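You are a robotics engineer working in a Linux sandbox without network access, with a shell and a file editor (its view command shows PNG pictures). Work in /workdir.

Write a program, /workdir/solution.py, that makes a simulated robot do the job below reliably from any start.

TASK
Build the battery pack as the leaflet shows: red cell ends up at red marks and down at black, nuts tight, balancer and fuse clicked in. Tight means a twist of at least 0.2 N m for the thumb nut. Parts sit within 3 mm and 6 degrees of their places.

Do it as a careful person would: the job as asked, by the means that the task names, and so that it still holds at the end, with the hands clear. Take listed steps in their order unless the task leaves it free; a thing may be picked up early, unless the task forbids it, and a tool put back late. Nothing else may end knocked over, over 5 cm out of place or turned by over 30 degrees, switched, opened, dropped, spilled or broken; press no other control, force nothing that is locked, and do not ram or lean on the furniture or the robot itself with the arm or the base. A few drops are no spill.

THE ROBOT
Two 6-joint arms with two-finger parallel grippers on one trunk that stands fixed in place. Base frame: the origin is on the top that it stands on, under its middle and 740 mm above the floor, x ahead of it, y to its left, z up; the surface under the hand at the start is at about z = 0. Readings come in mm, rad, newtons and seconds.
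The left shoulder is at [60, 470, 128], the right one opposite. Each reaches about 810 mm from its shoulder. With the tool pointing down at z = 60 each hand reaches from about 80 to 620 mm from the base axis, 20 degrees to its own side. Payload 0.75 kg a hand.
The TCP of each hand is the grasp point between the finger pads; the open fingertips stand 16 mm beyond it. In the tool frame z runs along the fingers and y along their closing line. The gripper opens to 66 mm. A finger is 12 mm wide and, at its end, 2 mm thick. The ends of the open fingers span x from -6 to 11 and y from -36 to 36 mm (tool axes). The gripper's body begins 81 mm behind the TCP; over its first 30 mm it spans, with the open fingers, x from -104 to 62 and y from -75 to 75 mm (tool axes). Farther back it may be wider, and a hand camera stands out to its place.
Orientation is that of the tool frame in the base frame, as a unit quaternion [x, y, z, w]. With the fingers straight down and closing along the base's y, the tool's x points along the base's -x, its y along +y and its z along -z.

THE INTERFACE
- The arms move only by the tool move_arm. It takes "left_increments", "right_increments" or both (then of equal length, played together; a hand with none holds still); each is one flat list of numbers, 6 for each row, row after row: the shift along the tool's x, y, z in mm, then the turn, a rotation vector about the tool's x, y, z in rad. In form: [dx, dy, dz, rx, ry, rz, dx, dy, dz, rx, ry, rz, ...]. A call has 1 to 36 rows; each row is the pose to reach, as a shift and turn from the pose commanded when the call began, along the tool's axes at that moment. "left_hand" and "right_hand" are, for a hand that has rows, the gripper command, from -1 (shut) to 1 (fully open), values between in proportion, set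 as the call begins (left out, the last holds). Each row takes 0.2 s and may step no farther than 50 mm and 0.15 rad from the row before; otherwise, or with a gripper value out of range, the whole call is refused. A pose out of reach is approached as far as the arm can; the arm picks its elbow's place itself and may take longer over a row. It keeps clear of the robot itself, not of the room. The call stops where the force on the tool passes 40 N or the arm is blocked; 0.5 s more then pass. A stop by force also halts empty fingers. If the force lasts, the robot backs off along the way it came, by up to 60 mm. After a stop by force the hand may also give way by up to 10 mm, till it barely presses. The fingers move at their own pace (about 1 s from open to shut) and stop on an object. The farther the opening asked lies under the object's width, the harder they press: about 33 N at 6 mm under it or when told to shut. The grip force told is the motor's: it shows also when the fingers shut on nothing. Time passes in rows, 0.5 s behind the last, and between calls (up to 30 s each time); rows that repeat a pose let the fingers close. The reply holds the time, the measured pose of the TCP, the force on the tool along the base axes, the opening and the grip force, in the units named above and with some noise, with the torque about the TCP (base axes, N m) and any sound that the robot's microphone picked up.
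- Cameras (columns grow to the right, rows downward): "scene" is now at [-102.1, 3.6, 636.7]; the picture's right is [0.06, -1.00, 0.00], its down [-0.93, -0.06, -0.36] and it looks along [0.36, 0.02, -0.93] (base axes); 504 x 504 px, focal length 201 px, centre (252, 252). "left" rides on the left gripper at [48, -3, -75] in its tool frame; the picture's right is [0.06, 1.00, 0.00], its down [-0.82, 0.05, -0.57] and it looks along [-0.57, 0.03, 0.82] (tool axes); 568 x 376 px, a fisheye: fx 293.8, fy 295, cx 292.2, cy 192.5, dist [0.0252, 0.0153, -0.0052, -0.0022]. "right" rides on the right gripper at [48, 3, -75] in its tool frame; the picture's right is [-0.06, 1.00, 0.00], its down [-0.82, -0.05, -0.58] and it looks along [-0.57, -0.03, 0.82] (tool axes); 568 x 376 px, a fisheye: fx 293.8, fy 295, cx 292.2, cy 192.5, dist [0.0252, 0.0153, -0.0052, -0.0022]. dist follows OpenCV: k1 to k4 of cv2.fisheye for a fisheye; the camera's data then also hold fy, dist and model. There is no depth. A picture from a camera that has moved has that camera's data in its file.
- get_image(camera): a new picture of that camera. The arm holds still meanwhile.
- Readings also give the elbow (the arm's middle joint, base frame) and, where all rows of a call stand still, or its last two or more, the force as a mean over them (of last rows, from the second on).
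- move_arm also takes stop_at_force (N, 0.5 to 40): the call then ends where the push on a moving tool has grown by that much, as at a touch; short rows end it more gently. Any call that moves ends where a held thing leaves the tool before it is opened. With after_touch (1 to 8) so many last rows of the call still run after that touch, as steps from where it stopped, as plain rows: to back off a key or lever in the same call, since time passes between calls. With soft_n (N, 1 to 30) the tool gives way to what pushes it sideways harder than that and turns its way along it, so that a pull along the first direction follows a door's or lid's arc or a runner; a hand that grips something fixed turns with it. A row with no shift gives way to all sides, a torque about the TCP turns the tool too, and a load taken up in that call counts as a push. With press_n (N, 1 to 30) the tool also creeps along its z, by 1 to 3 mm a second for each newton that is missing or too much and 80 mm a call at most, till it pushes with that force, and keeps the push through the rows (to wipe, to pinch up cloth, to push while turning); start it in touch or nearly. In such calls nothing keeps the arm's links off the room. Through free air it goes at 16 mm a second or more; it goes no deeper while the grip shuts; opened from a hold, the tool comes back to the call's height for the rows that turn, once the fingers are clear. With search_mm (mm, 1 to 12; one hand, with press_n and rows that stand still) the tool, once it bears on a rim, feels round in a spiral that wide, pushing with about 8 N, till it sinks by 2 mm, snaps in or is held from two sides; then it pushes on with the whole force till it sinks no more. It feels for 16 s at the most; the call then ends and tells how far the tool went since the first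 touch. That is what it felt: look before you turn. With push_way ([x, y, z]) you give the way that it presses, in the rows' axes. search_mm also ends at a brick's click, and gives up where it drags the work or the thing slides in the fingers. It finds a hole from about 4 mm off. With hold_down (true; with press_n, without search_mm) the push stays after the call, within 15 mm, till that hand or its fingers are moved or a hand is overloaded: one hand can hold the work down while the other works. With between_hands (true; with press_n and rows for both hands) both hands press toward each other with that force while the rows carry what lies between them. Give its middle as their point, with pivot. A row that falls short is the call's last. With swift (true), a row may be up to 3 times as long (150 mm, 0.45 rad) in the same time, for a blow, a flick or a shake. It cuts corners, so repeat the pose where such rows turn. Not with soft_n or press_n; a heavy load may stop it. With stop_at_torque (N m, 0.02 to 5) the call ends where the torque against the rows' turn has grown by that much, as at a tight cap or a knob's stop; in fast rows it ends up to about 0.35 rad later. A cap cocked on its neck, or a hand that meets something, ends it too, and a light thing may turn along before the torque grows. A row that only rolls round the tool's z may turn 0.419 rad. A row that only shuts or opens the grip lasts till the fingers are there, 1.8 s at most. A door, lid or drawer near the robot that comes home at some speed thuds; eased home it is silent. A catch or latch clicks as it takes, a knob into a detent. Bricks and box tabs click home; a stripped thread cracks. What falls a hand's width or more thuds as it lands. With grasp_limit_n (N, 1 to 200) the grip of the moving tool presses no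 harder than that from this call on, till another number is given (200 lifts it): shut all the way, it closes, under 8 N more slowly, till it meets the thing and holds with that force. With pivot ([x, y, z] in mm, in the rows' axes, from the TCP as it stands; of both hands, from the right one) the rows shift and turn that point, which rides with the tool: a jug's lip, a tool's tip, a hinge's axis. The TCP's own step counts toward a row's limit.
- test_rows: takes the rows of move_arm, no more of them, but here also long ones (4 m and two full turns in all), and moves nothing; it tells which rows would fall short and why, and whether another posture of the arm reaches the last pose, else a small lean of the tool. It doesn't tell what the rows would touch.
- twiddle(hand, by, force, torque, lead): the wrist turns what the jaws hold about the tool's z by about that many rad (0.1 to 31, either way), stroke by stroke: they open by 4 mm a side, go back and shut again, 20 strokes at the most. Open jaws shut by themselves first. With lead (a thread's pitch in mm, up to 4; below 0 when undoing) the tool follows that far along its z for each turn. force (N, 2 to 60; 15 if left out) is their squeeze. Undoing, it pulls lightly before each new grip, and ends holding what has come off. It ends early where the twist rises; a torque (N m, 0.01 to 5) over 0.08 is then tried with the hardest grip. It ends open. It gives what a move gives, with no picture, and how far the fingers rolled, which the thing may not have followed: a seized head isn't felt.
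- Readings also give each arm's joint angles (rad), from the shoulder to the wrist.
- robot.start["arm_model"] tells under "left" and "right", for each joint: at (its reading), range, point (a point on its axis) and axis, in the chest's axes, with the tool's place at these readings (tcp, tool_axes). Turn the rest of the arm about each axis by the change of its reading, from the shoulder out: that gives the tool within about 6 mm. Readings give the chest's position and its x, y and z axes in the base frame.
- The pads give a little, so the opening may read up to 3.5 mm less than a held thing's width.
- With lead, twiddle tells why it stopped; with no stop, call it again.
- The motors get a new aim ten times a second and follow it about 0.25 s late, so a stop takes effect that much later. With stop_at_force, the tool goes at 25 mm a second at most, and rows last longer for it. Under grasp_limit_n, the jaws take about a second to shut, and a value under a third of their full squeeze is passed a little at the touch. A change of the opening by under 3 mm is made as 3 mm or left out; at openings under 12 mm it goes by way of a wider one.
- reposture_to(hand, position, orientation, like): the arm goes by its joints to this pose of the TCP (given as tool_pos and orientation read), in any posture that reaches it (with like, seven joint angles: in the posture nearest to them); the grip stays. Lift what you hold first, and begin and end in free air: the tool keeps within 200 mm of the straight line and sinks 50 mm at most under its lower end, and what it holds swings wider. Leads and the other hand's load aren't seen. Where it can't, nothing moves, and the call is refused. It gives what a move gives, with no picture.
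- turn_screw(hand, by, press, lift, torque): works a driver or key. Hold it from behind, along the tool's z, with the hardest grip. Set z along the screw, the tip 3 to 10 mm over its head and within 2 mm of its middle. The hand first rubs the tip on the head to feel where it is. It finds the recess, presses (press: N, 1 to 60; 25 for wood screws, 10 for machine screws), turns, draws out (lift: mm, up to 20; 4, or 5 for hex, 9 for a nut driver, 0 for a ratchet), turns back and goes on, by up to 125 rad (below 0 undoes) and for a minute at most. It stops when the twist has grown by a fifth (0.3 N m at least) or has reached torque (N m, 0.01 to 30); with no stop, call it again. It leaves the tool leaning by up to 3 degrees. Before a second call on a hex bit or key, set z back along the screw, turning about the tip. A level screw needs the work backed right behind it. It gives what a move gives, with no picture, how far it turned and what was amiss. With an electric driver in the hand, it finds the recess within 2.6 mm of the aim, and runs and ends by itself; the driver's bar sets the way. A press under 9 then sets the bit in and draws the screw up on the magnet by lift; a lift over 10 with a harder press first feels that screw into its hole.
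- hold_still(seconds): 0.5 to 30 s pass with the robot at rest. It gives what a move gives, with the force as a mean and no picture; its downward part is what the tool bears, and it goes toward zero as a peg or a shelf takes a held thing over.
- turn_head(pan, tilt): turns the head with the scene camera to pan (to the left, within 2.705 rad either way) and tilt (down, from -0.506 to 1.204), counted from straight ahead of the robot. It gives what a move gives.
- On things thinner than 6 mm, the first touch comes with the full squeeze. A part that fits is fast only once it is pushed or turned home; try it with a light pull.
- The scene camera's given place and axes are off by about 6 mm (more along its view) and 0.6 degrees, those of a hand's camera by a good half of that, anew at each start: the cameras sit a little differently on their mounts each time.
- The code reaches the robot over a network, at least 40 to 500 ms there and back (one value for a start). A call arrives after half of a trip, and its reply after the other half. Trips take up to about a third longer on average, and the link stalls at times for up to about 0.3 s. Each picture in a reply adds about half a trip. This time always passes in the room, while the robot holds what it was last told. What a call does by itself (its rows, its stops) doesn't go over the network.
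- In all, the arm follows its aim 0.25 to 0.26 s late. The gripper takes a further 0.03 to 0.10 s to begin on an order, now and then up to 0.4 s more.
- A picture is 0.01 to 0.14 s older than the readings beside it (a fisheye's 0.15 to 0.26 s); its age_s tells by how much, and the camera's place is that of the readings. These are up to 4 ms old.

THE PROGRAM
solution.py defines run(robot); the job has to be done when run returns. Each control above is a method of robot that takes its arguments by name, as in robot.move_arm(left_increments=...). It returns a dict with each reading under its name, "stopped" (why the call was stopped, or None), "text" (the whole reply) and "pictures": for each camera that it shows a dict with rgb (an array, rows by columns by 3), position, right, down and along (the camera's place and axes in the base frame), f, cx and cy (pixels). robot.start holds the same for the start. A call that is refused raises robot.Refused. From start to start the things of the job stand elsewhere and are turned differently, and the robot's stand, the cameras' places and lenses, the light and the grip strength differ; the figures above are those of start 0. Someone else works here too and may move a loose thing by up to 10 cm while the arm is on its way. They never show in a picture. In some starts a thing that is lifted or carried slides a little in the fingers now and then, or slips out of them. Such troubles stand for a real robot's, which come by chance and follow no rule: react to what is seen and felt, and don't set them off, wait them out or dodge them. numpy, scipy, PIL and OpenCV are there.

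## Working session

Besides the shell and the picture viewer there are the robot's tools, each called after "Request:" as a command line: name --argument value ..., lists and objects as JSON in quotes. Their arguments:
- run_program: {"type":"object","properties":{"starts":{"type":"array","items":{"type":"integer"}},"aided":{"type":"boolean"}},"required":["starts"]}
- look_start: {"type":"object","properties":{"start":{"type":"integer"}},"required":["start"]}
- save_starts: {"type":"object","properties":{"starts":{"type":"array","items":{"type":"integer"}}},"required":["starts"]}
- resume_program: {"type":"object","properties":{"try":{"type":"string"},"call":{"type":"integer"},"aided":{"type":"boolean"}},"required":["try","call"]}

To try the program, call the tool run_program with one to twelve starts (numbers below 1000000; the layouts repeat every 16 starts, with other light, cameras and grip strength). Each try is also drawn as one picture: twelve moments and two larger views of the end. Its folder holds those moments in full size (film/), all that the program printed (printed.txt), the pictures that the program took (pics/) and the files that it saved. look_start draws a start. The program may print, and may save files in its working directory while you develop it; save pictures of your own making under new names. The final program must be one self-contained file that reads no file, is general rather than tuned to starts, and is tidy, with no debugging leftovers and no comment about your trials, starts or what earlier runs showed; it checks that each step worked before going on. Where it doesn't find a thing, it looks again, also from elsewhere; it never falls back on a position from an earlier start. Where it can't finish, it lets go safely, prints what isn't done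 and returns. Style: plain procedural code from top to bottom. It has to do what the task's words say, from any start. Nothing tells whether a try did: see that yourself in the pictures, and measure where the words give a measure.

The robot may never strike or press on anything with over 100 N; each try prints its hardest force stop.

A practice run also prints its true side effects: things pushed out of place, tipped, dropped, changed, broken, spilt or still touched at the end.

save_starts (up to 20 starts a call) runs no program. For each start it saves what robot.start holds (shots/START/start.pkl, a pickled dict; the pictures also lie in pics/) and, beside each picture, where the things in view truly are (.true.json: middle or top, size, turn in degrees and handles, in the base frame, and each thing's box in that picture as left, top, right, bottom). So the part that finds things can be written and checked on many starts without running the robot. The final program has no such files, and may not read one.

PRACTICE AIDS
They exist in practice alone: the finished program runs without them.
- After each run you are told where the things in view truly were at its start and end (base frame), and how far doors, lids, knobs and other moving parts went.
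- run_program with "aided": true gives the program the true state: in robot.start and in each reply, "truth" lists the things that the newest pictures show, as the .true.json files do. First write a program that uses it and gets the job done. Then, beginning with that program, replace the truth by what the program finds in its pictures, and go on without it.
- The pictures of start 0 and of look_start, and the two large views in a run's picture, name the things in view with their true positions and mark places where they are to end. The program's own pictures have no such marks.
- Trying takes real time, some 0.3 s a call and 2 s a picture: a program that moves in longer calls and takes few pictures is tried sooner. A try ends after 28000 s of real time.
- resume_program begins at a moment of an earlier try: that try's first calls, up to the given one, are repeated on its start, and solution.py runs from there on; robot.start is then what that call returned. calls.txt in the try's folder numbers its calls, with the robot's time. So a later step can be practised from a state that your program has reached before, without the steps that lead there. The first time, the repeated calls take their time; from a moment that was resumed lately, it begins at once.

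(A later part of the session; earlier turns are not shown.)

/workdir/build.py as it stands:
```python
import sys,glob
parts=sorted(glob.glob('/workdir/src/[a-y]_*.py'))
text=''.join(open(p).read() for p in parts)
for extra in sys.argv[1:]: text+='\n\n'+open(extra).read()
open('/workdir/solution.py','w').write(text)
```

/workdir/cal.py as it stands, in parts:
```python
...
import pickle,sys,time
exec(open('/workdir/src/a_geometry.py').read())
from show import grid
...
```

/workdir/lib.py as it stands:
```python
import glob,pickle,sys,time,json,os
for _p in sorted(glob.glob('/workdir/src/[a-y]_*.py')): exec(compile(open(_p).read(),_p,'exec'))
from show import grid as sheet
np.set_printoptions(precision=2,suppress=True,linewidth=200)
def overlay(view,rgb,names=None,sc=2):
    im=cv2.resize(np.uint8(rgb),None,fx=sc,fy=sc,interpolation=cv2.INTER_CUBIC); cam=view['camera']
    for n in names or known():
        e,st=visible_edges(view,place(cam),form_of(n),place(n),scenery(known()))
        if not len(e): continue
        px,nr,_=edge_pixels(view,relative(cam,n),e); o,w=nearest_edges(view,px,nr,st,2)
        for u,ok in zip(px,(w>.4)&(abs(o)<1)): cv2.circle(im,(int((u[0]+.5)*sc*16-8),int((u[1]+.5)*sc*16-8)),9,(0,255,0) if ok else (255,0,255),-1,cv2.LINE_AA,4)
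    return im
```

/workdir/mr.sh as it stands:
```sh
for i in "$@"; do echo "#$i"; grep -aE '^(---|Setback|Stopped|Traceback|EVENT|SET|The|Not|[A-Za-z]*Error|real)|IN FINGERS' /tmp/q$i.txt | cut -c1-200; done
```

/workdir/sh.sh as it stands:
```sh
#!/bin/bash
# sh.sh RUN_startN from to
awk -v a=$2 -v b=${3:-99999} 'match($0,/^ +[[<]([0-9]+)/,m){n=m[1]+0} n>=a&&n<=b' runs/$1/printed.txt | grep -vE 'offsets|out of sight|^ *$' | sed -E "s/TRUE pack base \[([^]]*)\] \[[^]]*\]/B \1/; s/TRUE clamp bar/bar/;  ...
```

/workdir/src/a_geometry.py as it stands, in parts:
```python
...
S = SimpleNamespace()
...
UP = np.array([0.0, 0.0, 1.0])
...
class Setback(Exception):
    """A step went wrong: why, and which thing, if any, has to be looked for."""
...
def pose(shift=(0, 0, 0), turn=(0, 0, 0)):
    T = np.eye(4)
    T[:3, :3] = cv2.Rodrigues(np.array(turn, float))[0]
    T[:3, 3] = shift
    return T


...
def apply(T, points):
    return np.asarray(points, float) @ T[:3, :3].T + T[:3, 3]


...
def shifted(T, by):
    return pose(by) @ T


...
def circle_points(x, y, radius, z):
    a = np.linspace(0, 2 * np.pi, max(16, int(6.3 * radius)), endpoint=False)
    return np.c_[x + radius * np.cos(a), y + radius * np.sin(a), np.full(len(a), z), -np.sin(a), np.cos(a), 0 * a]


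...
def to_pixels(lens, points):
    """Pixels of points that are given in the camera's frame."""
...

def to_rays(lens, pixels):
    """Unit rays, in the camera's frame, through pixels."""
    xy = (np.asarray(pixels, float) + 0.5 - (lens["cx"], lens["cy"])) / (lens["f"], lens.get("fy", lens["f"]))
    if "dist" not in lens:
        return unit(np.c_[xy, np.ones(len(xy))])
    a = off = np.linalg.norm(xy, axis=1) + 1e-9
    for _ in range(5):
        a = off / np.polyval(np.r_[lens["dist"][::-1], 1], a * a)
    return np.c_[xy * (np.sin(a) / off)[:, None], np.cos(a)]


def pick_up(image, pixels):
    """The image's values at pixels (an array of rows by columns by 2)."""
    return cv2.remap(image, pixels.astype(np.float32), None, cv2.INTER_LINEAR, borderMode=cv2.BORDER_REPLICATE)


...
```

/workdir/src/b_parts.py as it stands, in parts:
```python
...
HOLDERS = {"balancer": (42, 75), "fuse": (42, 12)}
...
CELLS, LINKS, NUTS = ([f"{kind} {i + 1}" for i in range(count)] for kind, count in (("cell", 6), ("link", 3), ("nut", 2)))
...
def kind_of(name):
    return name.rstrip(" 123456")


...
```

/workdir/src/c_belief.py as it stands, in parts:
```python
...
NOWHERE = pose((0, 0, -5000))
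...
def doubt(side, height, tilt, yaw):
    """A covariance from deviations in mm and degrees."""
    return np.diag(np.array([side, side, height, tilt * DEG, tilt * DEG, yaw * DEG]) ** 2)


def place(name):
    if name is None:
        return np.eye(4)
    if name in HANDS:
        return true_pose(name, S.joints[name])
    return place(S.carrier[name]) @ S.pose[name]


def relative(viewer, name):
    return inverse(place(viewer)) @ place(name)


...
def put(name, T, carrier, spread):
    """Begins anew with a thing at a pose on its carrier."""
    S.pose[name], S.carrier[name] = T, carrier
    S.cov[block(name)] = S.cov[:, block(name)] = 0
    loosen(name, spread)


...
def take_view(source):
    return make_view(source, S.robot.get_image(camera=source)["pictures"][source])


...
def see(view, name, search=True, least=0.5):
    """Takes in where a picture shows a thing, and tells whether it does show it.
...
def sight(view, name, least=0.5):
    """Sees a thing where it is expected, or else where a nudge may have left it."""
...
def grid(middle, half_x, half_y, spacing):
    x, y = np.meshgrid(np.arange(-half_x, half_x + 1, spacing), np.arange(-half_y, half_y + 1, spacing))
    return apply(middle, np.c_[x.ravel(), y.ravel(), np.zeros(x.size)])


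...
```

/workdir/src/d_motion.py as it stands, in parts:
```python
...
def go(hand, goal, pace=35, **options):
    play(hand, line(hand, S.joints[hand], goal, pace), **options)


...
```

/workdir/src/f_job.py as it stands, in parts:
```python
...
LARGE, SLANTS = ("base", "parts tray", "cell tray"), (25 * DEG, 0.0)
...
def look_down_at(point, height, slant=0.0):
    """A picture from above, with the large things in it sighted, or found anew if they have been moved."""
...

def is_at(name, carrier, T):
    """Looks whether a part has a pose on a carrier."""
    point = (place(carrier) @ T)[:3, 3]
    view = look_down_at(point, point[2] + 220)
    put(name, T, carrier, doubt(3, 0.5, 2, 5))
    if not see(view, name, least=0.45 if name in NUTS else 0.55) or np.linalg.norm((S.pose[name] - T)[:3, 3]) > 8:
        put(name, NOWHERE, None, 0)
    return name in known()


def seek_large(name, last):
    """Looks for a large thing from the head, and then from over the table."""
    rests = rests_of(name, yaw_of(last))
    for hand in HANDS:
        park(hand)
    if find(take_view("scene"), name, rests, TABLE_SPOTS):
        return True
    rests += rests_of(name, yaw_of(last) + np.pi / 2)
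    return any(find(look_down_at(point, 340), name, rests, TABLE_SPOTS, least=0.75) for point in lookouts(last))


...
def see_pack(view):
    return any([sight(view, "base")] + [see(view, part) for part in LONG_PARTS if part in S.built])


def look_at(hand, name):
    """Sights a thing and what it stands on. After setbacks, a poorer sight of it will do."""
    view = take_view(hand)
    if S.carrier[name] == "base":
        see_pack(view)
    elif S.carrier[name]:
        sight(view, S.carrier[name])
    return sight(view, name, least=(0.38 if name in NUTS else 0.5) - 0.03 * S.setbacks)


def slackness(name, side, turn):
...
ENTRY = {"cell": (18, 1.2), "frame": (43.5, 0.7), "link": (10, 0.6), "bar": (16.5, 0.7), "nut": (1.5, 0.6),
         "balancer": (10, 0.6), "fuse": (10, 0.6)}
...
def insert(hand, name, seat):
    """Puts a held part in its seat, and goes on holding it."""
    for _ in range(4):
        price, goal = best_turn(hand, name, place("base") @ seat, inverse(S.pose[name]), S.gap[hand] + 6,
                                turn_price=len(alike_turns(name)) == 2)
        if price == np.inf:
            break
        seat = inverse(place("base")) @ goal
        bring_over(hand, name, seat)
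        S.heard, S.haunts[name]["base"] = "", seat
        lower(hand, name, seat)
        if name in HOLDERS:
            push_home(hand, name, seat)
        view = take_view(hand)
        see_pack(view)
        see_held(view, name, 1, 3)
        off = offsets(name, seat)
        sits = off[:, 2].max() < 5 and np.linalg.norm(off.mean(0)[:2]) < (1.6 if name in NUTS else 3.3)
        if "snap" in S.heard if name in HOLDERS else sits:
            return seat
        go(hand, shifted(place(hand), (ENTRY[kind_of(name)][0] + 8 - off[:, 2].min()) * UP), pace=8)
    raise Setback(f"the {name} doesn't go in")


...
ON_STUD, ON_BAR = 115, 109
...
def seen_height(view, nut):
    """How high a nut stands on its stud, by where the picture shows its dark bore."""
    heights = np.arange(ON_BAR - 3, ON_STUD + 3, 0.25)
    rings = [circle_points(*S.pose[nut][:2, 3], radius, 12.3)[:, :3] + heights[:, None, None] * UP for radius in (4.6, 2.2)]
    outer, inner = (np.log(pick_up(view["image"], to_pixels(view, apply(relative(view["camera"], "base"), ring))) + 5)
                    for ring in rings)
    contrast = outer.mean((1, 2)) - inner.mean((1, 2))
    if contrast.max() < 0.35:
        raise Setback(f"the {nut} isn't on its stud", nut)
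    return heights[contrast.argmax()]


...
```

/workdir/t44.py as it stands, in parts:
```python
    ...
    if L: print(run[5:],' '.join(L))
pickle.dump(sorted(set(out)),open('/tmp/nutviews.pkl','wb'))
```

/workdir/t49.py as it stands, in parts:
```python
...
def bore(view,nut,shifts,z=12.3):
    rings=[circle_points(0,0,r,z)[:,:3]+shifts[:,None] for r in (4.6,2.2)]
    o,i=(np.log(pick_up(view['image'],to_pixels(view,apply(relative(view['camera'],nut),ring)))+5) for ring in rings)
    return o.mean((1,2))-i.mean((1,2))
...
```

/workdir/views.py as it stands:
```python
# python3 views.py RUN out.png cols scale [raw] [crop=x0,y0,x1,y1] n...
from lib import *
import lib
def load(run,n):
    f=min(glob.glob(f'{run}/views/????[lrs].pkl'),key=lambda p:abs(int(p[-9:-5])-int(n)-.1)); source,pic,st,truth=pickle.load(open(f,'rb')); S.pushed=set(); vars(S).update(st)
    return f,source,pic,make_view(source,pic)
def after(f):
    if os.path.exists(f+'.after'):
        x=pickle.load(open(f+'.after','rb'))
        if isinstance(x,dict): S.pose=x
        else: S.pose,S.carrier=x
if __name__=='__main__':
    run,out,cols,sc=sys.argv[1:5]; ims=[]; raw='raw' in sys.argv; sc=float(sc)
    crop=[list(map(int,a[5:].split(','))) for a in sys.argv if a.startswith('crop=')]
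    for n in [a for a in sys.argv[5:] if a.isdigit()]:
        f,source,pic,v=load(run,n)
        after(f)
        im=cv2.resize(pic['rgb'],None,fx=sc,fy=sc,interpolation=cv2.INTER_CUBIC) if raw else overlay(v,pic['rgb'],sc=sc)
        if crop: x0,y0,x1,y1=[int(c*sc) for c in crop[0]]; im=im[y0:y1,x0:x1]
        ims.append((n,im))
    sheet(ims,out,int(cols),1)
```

```bash
cd /workdir; export OMP_NUM_THREADS=1; for a in 62 56 63 58; do echo "== $a"; W=170 bash sh.sh 031_start$a 0 | grep -v 'frame:\|bar:\|FIND\|TURN\|TRUE' | grep -a -B7 -A1 'Setback: the \(nut\|fingers\|pack\)'; done
```

```text
== 62
 [302] r r4 t=605 p=[284.9, -367.6, 45.7] F=[1.2, -1.2, 3.1] gap=41.5 
 <303> parts tray: 0.80 step [-0.4 0.2 -0.1 -0. 0. 0.1] 
 <303> nut 1: 0.90 step [ 0. 0. -0.1 -0. 0.1 1.3] 
 [304] r r2 t=607 p=[283.9, -366.6, 44.5] F=[-1.3, -0.6, 2.1] gap=41.5 
 [305] r r4 t=608.5 p=[286.5, -366.4, 29.6] F=[-0.3, 1.6, 3.5] gap=41.5 
 [306] r r2 {h: -1.0} t=610 p=[286, -366.7, 29.2] F=[0.7, 0.3, 5.6] gap=24.8 
 [307] r r5 t=612 p=[287.3, -365.6, 56.3] F=[-2.9, 0.4, 0.8] gap=0 stopped in row 5 (right hand): the held thing left the tool; the commanded pose is now the measured one
Setback: the nut 1 slipped out
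 [308] r r16 {h: 1.0} t=616 p=[210.2, -375.5, 215.8] F=[2.4, -1.5, -3.6] gap=66 
== 56
 [637] r r11 t=1180.4 p=[247.9, -122.3, 132.8] F=[-3.1, -3, -2] gap=41.9 
 [638] r r1 t=1181.3 p=[247.9, -122.3, 132.8] F=[-3.1, -3.8, -0.8] gap=41.9 
 [639] r r2 {h: -1.0} t=1182.7 p=[248.1, -122.5, 132.8] F=[-2.1, -6.5, -0.1] gap=24.5 
 [640] r r6 {tq: 0.2} t=1185.4 p=[250.1, -122.3, 132.9] F=[-1, -3.1, -0.3] gap=23.9 
 [641] r r6 {tq: 0.2} t=1188.1 p=[260.7, -122.8, 134.3] F=[-0.3, 0, -0.5] gap=0 stopped in row 6 (right hand): the held thing left the tool; the commanded pose is now the
 [642] r r2 {h: 0.272} t=1189.8 p=[260.5, -123.1, 134.3] F=[-0.3, -1.8, -0.2] gap=42.2 
 [643] r r5 t=1191.5 p=[258.7, -124.3, 180.2] F=[-0.5, 0.5, -3.8] gap=42.2 
Setback: the fingers are off the nut 2
 [644] r r26 {h: 0.272} t=1197.5 p=[246.5, -124, 176.7] F=[-2.4, -4.2, 0] gap=42.2 
== 63
 [520] l r6 {tq: 0.2} t=997.2 p=[191.5, 122.7, 128] F=[1.6, -1.1, -0.5] gap=24.2 stopped in row 4 (left hand): the torque grew by the amount asked; the commanded pose is 
 [521] l r2 {h: 0.272} t=998.5 p=[191.5, 122.8, 128] F=[-0.2, -0.3, -1] gap=42.2 
 [522] l r1 t=999.4 p=[191.5, 122.8, 128] F=[0.2, -0.9, 0.3] gap=42.2 
 [523] l r2 {h: -1.0} t=1000.9 p=[191.4, 122.8, 128] F=[0.6, -1.5, -0.3] gap=24.3 
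 [524] l r6 {tq: 0.2} t=1004.4 p=[182.2, 113.3, 130.5] F=[0.2, 2.1, -1.8] gap=0 stopped in row 6 (left hand): the held thing left the tool; the commanded pose is now the 
 [525] l r2 {h: 0.272} t=1006.1 p=[182.1, 113.3, 130.5] F=[1.2, -0.5, 0.3] gap=41.5 
 [526] l r5 t=1007.8 p=[180.5, 115.7, 176.3] F=[0.5, -1, -5.2] gap=41.5 
Setback: the fingers are off the nut 1
 [527] l r28 {h: 0.272} t=1014.2 p=[195.2, 126.2, 171.3] F=[-0.7, 0.7, 0.6] gap=41.5 
== 58
 [664] l r36 t=1266.6 p=[227.8, 382.2, 193.1] F=[4.5, -0.9, 2.7] gap=49.9 
 [665] l r3 t=1267.8 p=[228.4, 382.9, 192.1] F=[0.1, 1.4, 2.2] gap=49.9 
 [666] r r36 t=1276.1 p=[181.8, 114, 160.9] F=[-4.5, -17.7, -4.4] gap=12.8 
 [667] r r5 t=1277.7 p=[180.3, 113.4, 89.5] F=[0.8, 2.7, 4] gap=12.8 
 <668> base: 0.31 NOT SEEN step [ 0. 0. 0. -0. 0. -0.] 
 <668> base: 0.31 NOT SEEN step [ 0. 0. 0. -0. 0. -0.] 
 <668> balancer: 0.72 step [ 0.1 -2.6 2.9 0.3 -0.3 -0.5] 
Setback: the pack isn't where it was
 [669] r r25 t=1288 p=[237.3, -379.1, 199.5] F=[4.9, 2.9, 2] gap=12.8 
```

```bash
cd /workdir; export OMP_NUM_THREADS=1; python3 - <<'E'
p='src/f_job.py'; s=open(p).read()
def sub(a,b):
    global s
    assert s.count(a)==1,a
    s=s.replace(a,b)
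sub(s[s.index('def is_at('):s.index('def seek_large')],'''def is_at(name, carrier, T):
    """Looks whether a part has a pose on a carrier."""
    point = (place(carrier) @ T)[:3, 3]
    for slant in SLANTS:
        view = look_down_at(point, point[2] + 220, slant)
        put(name, T, carrier, doubt(3, 0.5, 2, 5))
        if see(view, name, least=0.55) and np.linalg.norm((S.pose[name] - T)[:3, 3]) < 8:
            return True
        put(name, NOWHERE, None, 0)
    return False


''')
sub('''def look_at(hand, name):
    """Sights a thing and what it stands on. After setbacks, a poorer sight of it will do."""
    view = take_view(hand)
    if S.carrier[name] == "base":
        see_pack(view)
    elif S.carrier[name]:
        sight(view, S.carrier[name])
    return sight(view, name, least=(0.38 if name in NUTS else 0.5) - 0.03 * S.setbacks)
''','''def bore_contrasts(view, nut, shifts):
    """For each of some shifts of an upright nut, how much darker the picture is in its bore than round it."""
    rings = (circle_points(0, 0, radius, 12.3)[:, :3] + shifts[:, None] for radius in (4.6, 2.2))
    outer, inner = (np.log(pick_up(view["image"], to_pixels(view, apply(relative(view["camera"], nut), ring))) + 5)
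                    for ring in rings)
    return outer.mean((1, 2)) - inner.mean((1, 2))


def see_bore(view, nut):
    """Brass hardly shows against the yellow bar, so a nut that stands there is sighted by its bore."""
    shifts = grid(np.eye(4), 8, 8, 0.25)
    contrasts = bore_contrasts(view, nut, shifts)
    if contrasts.max() < 0.8:
        return False
    put(nut, S.pose[nut] @ pose(shifts[contrasts.argmax()]), S.carrier[nut], doubt(0.6, 0.6, 1, 1))
    see(view, nut, search=False, least=0.35)
    return True


def look_at(hand, name):
    """Sights a thing and what it stands on. After setbacks, a poorer sight of it will do."""
    view = take_view(hand)
    if S.carrier[name] in ("base", "bar") and "bar" in S.built and name in NUTS:
        return see_pack(view) and see_bore(view, name) or sight(view, name)
    if S.carrier[name] == "base":
        see_pack(view)
    elif S.carrier[name]:
        sight(view, S.carrier[name])
    return sight(view, name, least=(0.38 if name in NUTS else 0.5) - 0.03 * S.setbacks)
''')
sub('''    if S.carrier[name] in ("base", "bar") and "bar" in S.built and name in NUTS:
        return see_pack(view) and see_bore(view, name) or sight(view, name)
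    if S.carrier[name] == "base":
        see_pack(view)
    elif S.carrier[name]:
        sight(view, S.carrier[name])
''','''    if S.carrier[name] == "base":
        see_pack(view)
    elif S.carrier[name]:
        sight(view, S.carrier[name])
    if name in NUTS and place(name)[2, 3] > ON_BAR - 10 and see_bore(view, name):
        return True
''')
sub('''    rings = [circle_points(*S.pose[nut][:2, 3], radius, 12.3)[:, :3] + heights[:, None, None] * UP for radius in (4.6, 2.2)]
    outer, inner = (np.log(pick_up(view["image"], to_pixels(view, apply(relative(view["camera"], "base"), ring))) + 5)
                    for ring in rings)
    contrast = outer.mean((1, 2)) - inner.mean((1, 2))
    if contrast.max() < 0.35:
        raise Setback(f"the {nut} isn't on its stud", nut)
    return heights[contrast.argmax()]
''','''    contrasts = bore_contrasts(view, nut, np.outer(heights - S.pose[nut][2, 3], UP))
    if contrasts.max() < 0.35:
        raise Setback(f"the {nut} isn't on its stud", nut)
    return heights[contrasts.argmax()]
''')
sub('''        sits = off[:, 2].max() < 5 and np.linalg.norm(off.mean(0)[:2]) < (1.6 if name in NUTS else 3.3)
        if "snap" in S.heard if name in HOLDERS else sits:
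            return seat
        go(hand, shifted(place(hand), (ENTRY[kind_of(name)][0] + 8 - off[:, 2].min()) * UP), pace=8)
''','''        sideways, upward = (1.6, 2) if name in NUTS else (3.3, 5)
        sits = np.linalg.norm(off.mean(0)[:2]) < sideways and off[:, 2].max() < upward
        if "snap" in S.heard if name in HOLDERS else sits:
            return seat
        raised = shifted(place(hand), (ENTRY[kind_of(name)][0] + 8 - off[:, 2].min()) * UP)
        go(hand, raised, pace=8)
        if name in NUTS and (raised - place(hand))[2, 3] > 5.5:
            return seat
''')
sub('''    """Puts a held part in its seat, and goes on holding it."""''','''    """Puts a held part in its seat, and goes on holding it. A nut that can't be lifted again is on its thread."""''')
open(p,'w').write(s)
E
cat > t48.py <<'E'
import pickle,sys
from views import *
row={}
for run,n,nut in pickle.load(open('/tmp/nutviews.pkl','rb')):
    if not any(k in run for k in ('59','51','50','54','62','46')): continue
    f,source,pic,v=load(run,n); P=dict(S.pose); C=S.cov.copy(); after(f); old=relative(v['camera'],nut); S.pose=P; S.cov=C; S.carrier[nut]='base'
    see_pack(v); r=see_bore(v,nut); d=place(v['camera'])[:3,:3]@(relative(v['camera'],nut)-old)[:3,3]
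    row.setdefault(run[5:].replace('start',''),[]).append(f"{n}: {r} vs old {d.round(1)} on base {S.pose[nut][:3,3].round(1)}")
for r,l in row.items(): print(r,' | '.join(l))
E
python3 t48.py; python3 - <<'E'
# free lifts of nuts after a rejected lowering: deficit
import pickle,numpy as np
for r,ns in (('031_start52',[467]),('031_start54',[397,454]),('031_start59',[524,534,548]),('031_start62',[412,417])):
    log={n:(k,o) for n,f,k,o in pickle.load(open(f'/workdir/runs/{r}/calls.pkl','rb'))}
    for n in ns:
        k,o=log[n]; h='left' if 'left_increments' in k else 'right'
        print(r,n,'cmd',round(-k[h+'_increments'][-4],1),'rise',round(o[h+'_tool_pos'][2]-log[n-2][1][h+'_tool_pos'][2],1),o[h+'_contact_force'])
E
```

```text
030_46 300: True vs old [ 0.  -0.   0.1] on base [ 22.1  19.9 108.9] | 303: True vs old [0.1 0.1 0.6] on base [ 22.3  20.8 108.5] | 305: True vs old [-0.1 -0.1 -0. ] on base [ 22.1  20.6 107.9]
030_50 325: True vs old [ 0.2  0.9 -1.9] on base [ 22.5 -58.  109.1] | 328: True vs old [ 0.  -0.  -0.1] on base [ 22.7 -56.9 110.8] | 330: True vs old [-0.1  0.3 -0.5] on base [ 22.4 -56.5 109. ]
030_51 317: True vs old [ 0.  -1.   1.3] on base [ 22.1 -63.7 108.6] | 320: True vs old [-0.2 -0.3 -0.8] on base [ 21.7 -63.9 107.2] | 322: True vs old [-0.1 -0.   0. ] on base [ 21.7 -63.  107.8] | 353: False vs old [ 0.2 -0.1  0.5] on base [ 22.3 108.  114.8]
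031_54 379: True vs old [ 0.1  0.9 -1.2] on base [ 21.  -57.6 109.1] | 382: True vs old [0.  0.4 1.1] on base [ 20.8 -56.5 110.1] | 384: True vs old [-0.1  0.4  0.2] on base [ 20.8 -57.  108.5]
031_59 361: True vs old [0.  0.  0.1] on base [ 21.3  -4.1 109. ] | 364: True vs old [-0.4 -4.5 -0.1] on base [ 21.3  -4.7 108.4] | 367: True vs old [ 0.2 -3.7  0.2] on base [ 21.4  -4.1 108.5] | 451: True vs old [ 0.1 -0.3 -0.4] on base [ 20.9  -5.9 108.5] | 453: True vs old [-0.   0.   0.1] on base [ 20.8  -5.2 108.9]
031_62 332: True vs old [ 0.1 -0.3  0.5] on base [ 22.5  19.3 108.6] | 335: True vs old [-0.   0.1  0.4] on base [ 22.5  20.  108.4] | 337: True vs old [0.  0.3 0.4] on base [ 22.6  20.2 108.6]
031_start52 467 cmd 24.1 rise 8.7 [-1.1, 1.0, -5.9]
031_start54 397 cmd 7.5 rise 2.6 [3.8, -7.5, 1.3]
031_start54 454 cmd -0.2 rise -1.3 [4.5, 13.3, -0.1]
031_start59 524 cmd 20.3 rise 8.1 [-1.3, -0.4, -6.6]
031_start59 534 cmd 24.0 rise 9.1 [0.3, 0.0, -5.5]
031_start59 548 cmd 23.8 rise 2.3 [-1.8, -1.2, -18.5]
031_start62 412 cmd 23.8 rise 8.9 [-0.2, 1.2, -4.7]
031_start62 417 cmd 8.1 rise -0.4 [5.2, 7.2, -0.1]
```

```bash
cd /workdir; export OMP_NUM_THREADS=1; python3 - <<'E'
p='src/f_job.py'; s=open(p).read()
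def sub(a,b):
    global s
    assert s.count(a)==1,a
    s=s.replace(a,b)
sub('''        sideways, upward = (1.6, 2) if name in NUTS else (3.3, 5)
        sits = np.linalg.norm(off.mean(0)[:2]) < sideways and off[:, 2].max() < upward
        if "snap" in S.heard if name in HOLDERS else sits:
''','''        down = off[:, 2].max() < (2 if name in NUTS else 5)
        centred = np.linalg.norm(off.mean(0)[:2]) < (1.6 if name in NUTS else 3.3)
        if "snap" in S.heard if name in HOLDERS else down and centred:
''')
sub("if name in NUTS and (raised - place(hand))[2, 3] > 5.5:","if name in NUTS and down and (raised - place(hand))[2, 3] > 5.5:")
open(p,'w').write(s)
E
python3 - <<'E'
import pickle,numpy as np
np.set_printoptions(precision=3,suppress=True,linewidth=200)
for r,a,b in (('031_start54',443,458),('031_start62',412,418)):
    for n,f,k,o in pickle.load(open(f'/workdir/runs/{r}/calls.pkl','rb')):
        if a<=n<=b:
            h='left' if 'left_increments' in k else 'right'; R=np.array(k[h+'_increments']).reshape(-1,6)
            print(r[-2:],n,len(R),R[-1,:3].round(1),o[h+'_tool_pos'],o[h+'_contact_force'],np.array(o[h+'_joint angles'])[[0,1,3,5]])
E
```

```text
54 444 2 [-8.1 -5.  -2.1] [229.8, -298.6, 46.0] [-4.9, -3.0, 0.7] [ 0.796 -0.195  2.445  0.855]
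54 445 4 [ 6.6  2.1 20.2] [229.9, -298.2, 29.0] [-1.0, 0.5, 3.1] [ 0.794 -0.152  2.475  0.773]
54 446 2 [0. 0. 0.] [229.2, -298.9, 28.4] [-2.9, -1.9, 4.2] [ 0.794 -0.15   2.475  0.775]
54 447 5 [ -6.9  -1.  -33.2] [229.9, -298.8, 55.8] [-0.1, 1.7, -7.3] [ 0.791 -0.229  2.436  0.887]
54 448 4 [ -4.5  -0.2 -93.8] [230.7, -296.8, 152.0] [0.3, 0.8, -5.9] [ 0.792 -0.382  2.211  1.264]
54 450 16 [-211.1  203.7    5.4] [215.8, -6.7, 157.7] [-3.7, -13.0, -4.3] [1.244 0.445 1.178 1.487]
54 452 3 [ 3.3 -0.1  8.1] [215.4, -7.8, 141.1] [5.0, 12.7, 0.4] [1.25  0.429 1.26  1.4  ]
54 454 2 [-0.5  1.7  0.2] [212.3, -6.2, 139.8] [4.5, 13.3, -0.1] [1.253 0.426 1.267 1.388]
54 455 2 [-0.6 -5.8 -1.3] [214.2, -6.5, 141.4] [4.1, 12.2, 0.2] [1.25  0.422 1.271 1.382]
54 456 4 [ 1.4  0.2 18. ] [214.1, -6.5, 137.3] [-0.9, 0.8, 3.0] [1.25  0.428 1.276 1.375]
54 457 2 [-3.9  0.1 -3.1] [214.6, -6.9, 135.3] [-4.5, -11.7, -0.9] [1.248 0.431 1.276 1.379]
62 412 3 [ -3.5   0.5 -23.8] [243.6, -131.9, 146.8] [-0.2, 1.2, -4.7] [1.066 0.12  1.693 1.337]
62 413 8 [  1.9  -1.  -22.5] [245.4, -132.5, 171.7] [2.1, 5.2, -1.9] [1.065 0.099 1.635 1.407]
62 415 4 [ 4.9  5.1 38.1] [243.0, -134.1, 143.9] [1.9, 0.5, 3.6] [1.065 0.119 1.707 1.328]
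62 417 2 [ 0.1 -0.9 -8.1] [243.9, -133.8, 143.5] [5.2, 7.2, -0.1] [1.068 0.108 1.721 1.304]
62 418 2 [-4.1  0.3 -4.7] [244.2, -133.0, 145.1] [3.0, 2.6, -3.9] [1.068 0.103 1.721 1.3  ]
```

```bash
cd /workdir; export OMP_NUM_THREADS=1; cat > t50.py <<'E'
# greatest twist on each nut beyond the wrist's friction
import pickle,sys,glob,numpy as np
for d in sorted(sum([glob.glob(f'runs/{r}_*') for r in sys.argv[1:]],[])):
    log=pickle.load(open(d+'/calls.pkl','rb')); fr={'left':[],'right':[]}; tw={'left':[],'right':[]}
    for i,(n,f,k,o) in enumerate(log):
        h='left' if 'left_increments' in k else 'right'
        if len(k.get(h+'_increments',[]))==6 and o[h+'_finger_gap']>40 and abs(k[h+'_increments'][5])>.03: fr[h].append(o[h+'_wrist_torque'][2])
        if k.get('stop_at_torque') in(0.2,1.7*0.2): tw[h].append((o[h+'_wrist_torque'][2],bool(o['stopped']),k['stop_at_torque']))
    print(d[5:].replace('start',''),*[f"{h[0]}: fr {np.mean(fr[h]):.2f} last {[str(round(t-np.mean(fr[h]),2))+('S' if s else '')+('*' if l>.3 else '') for t,s,l in tw[h][-5:]]}".replace("'","") for h in fr if tw[h]])
E
python3 t50.py 031; python3 build.py; python3 -m pyflakes solution.py 2>&1 | head; python3 - <<'E'
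import re,ast
s=open('/workdir/solution.py').read(); t=ast.parse(s)
names=[n.name for n in t.body if isinstance(n,(ast.FunctionDef,ast.ClassDef))]+[x.id for n in t.body if isinstance(n,ast.Assign) for tg in n.targets for x in ast.walk(tg) if isinstance(x,ast.Name)]
print('unused:',[n for n in names if len(re.findall(r'\b'+n+r'\b',s))<2], 'dups:',[n for n in set(names) if names.count(n)>1]); print(max(map(len,s.split('\n'))),s.count('\n'))
E
```

```text
031_52 l: fr 0.10 last [-0.26S, 0.1*, 0.21*, 0.32*, 0.13*] r: fr 0.10 last [0.27, 0.03*, 0.19*, 0.3*, 0.21*]
031_53 l: fr 0.13 last [-0.3S, 0.26*, 0.17*, 0.22*, 0.14*] r: fr 0.08 last [0.33, 0.26*, 0.21*, 0.17*, 0.28*]
031_54 l: fr 0.10 last [-0.25S, 0.31*, 0.16*, 0.32*, 0.19*] r: fr 0.10 last [0.27, 0.27*, 0.05*, 0.28*, 0.11*]
031_55 l: fr 0.10 last [-0.27S, 0.22*, 0.12*, 0.33*, 0.22*] r: fr 0.11 last [0.29, 0.4*, 0.15*, 0.28*, -0.07*]
031_56 l: fr 0.11 last [-0.25S, 0.24*, 0.31*, 0.24*, 0.14*] r: fr 0.10 last [0.22, 0.07*, 0.18*, 0.3*, 0.17*]
031_57 l: fr 0.11 last [-0.32S, 0.08*, 0.09*, 0.41*, 0.34*] r: fr 0.09 last [-0.28S, 0.4*, 0.19*, 0.4*, -0.02*]
031_58 l: fr 0.10 last [-0.31S, 0.28*, 0.16*, 0.39*, 0.29*] r: fr 0.11 last [0.37, 0.09*, 0.41*, 0.24*, 0.14*]
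031_59
031_60 l: fr 0.14 last [0.35, 0.51*, 0.1*, 0.22*, 0.3*] r: fr 0.10 last [-0.28S, 0.3*, 0.37*, 0.12*, 0.36*]
031_61 l: fr 0.11 last [-0.3S, 0.3*, 0.2*, 0.38*, 0.27*] r: fr 0.13 last [0.36, 0.11, 0.42, 0.17*, -0.36S*]
031_62 l: fr 0.11 last [-0.31S, 0.09*, 0.07*, 0.26*, 0.12*] r: fr 0.11 last [0.36, 0.11*, 0.36*, 0.12*, 0.32*]
031_63 l: fr 0.09 last [-0.3S, 0.17*, 0.07*, 0.32*, 0.04*] r: fr 0.12 last [-0.35S, 0.03*, 0.43*, 0.06*, 0.1*]
python3.13: No module named pyflakes
unused: ['to_rays'] dups: []
134 1915
```

```bash
cd /workdir; export OMP_NUM_THREADS=1; head -8 t3.py; python3 - <<'E'
p='src/a_geometry.py'; s=open(p).read()
f=s[s.index('def to_rays('):s.index('def pick_up(')]
open(p,'w').write(s.replace(f,''))
open('lib.py','a').write('\n'+f)
E
grep -n "import\|exec" t3.py | head
```

```text
from lib import *
from t2 import truth_of
KN={'pack base':'base','cell frame':'frame','clamp bar':'bar','balancer module':'balancer','fuse':'fuse','round cell':'cell','cell link':'link','thumb nut':'nut','cell carrier':'cell tray','pack parts board':'parts tray'}
def setup(k):
    class R: start=pickle.load(open(f'shots/{k}/start.pkl','rb'))
    begin(R); cnt={}
    for t in truth_of(k)['things']:
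        if t['name'] not in KN: continue
1:from lib import *
2:from t2 import truth_of
```

```bash
cd /workdir; export OMP_NUM_THREADS=1; ( timeout 560 python3 -u mock.py 11 11 drop:nut:10:10:8:0 > /tmp/q1.txt 2>&1 ) & ( timeout 560 python3 -u mock.py 3 10 move:bar:30:-40:0:1 > /tmp/q2.txt 2>&1 ); wait; bash mr.sh 1 2; tail -n 1 /tmp/q1.txt /tmp/q2.txt | cut -c1-600; python3 build.py
```

```text
#1
--- 0 nut
EVENT drop:nut:10:10:8:0 [ 309.6 -336.     8. ]
Setback: the nut 1 slipped out
--- 1 nut
--- 2 tight nuts
--- 3 balancer
--- 4 fuse
The pack is built.
real 176 calls 280
#2
--- 0 bar
EVENT move:bar:30:-40:0:1
--- 1 nut
--- 2 nut
--- 3 tight nuts
--- 4 balancer
--- 5 fuse
The pack is built.
real 181 calls 291
==> /tmp/q1.txt <==
{'frame': [22.0, -0.0, 72.0], 'bar': [22.0, -0.0, 99.0], 'balancer': [-36.0, 55.0, 14.0], 'fuse': [-36.0, -55.0, 14.0], 'cell 1': [22.0, -45.0, 15.0], 'cell 2': [22.0, -15.0, 85.0], 'cell 3': [22.0, 75.0, 15.0], 'cell 4': [22.0, 45.0, 85.0], 'cell 5': [22.0, 15.0, 15.0], 'cell 6': [22.0, -75.0, 85.0], 'link 1': [22.0, 60.0, 85.0], 'link 2': [22.0, -0.0, 85.0], 'link 3': [22.0, -60.0, 85.0], 'nut 1': [22.0, 108.0, 109.0], 'nut 2': [22.0, -108.0, 109.0]}

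==> /tmp/q2.txt <==
{'frame': [22.0, -0.0, 72.0], 'bar': [22.0, -0.0, 99.0], 'balancer': [-36.0, 55.0, 14.0], 'fuse': [-36.0, -55.0, 14.0], 'cell 1': [22.0, -45.0, 15.0], 'cell 2': [22.0, -15.0, 85.0], 'cell 3': [22.0, 75.0, 15.0], 'cell 4': [22.0, 45.0, 85.0], 'cell 5': [22.0, 15.0, 15.0], 'cell 6': [22.0, -75.0, 85.0], 'link 1': [22.0, 60.0, 85.0], 'link 2': [22.0, -0.0, 85.0], 'link 3': [22.0, -60.0, 85.0], 'nut 1': [22.0, 108.0, 109.0], 'nut 2': [22.0, -108.0, 109.0]}
```

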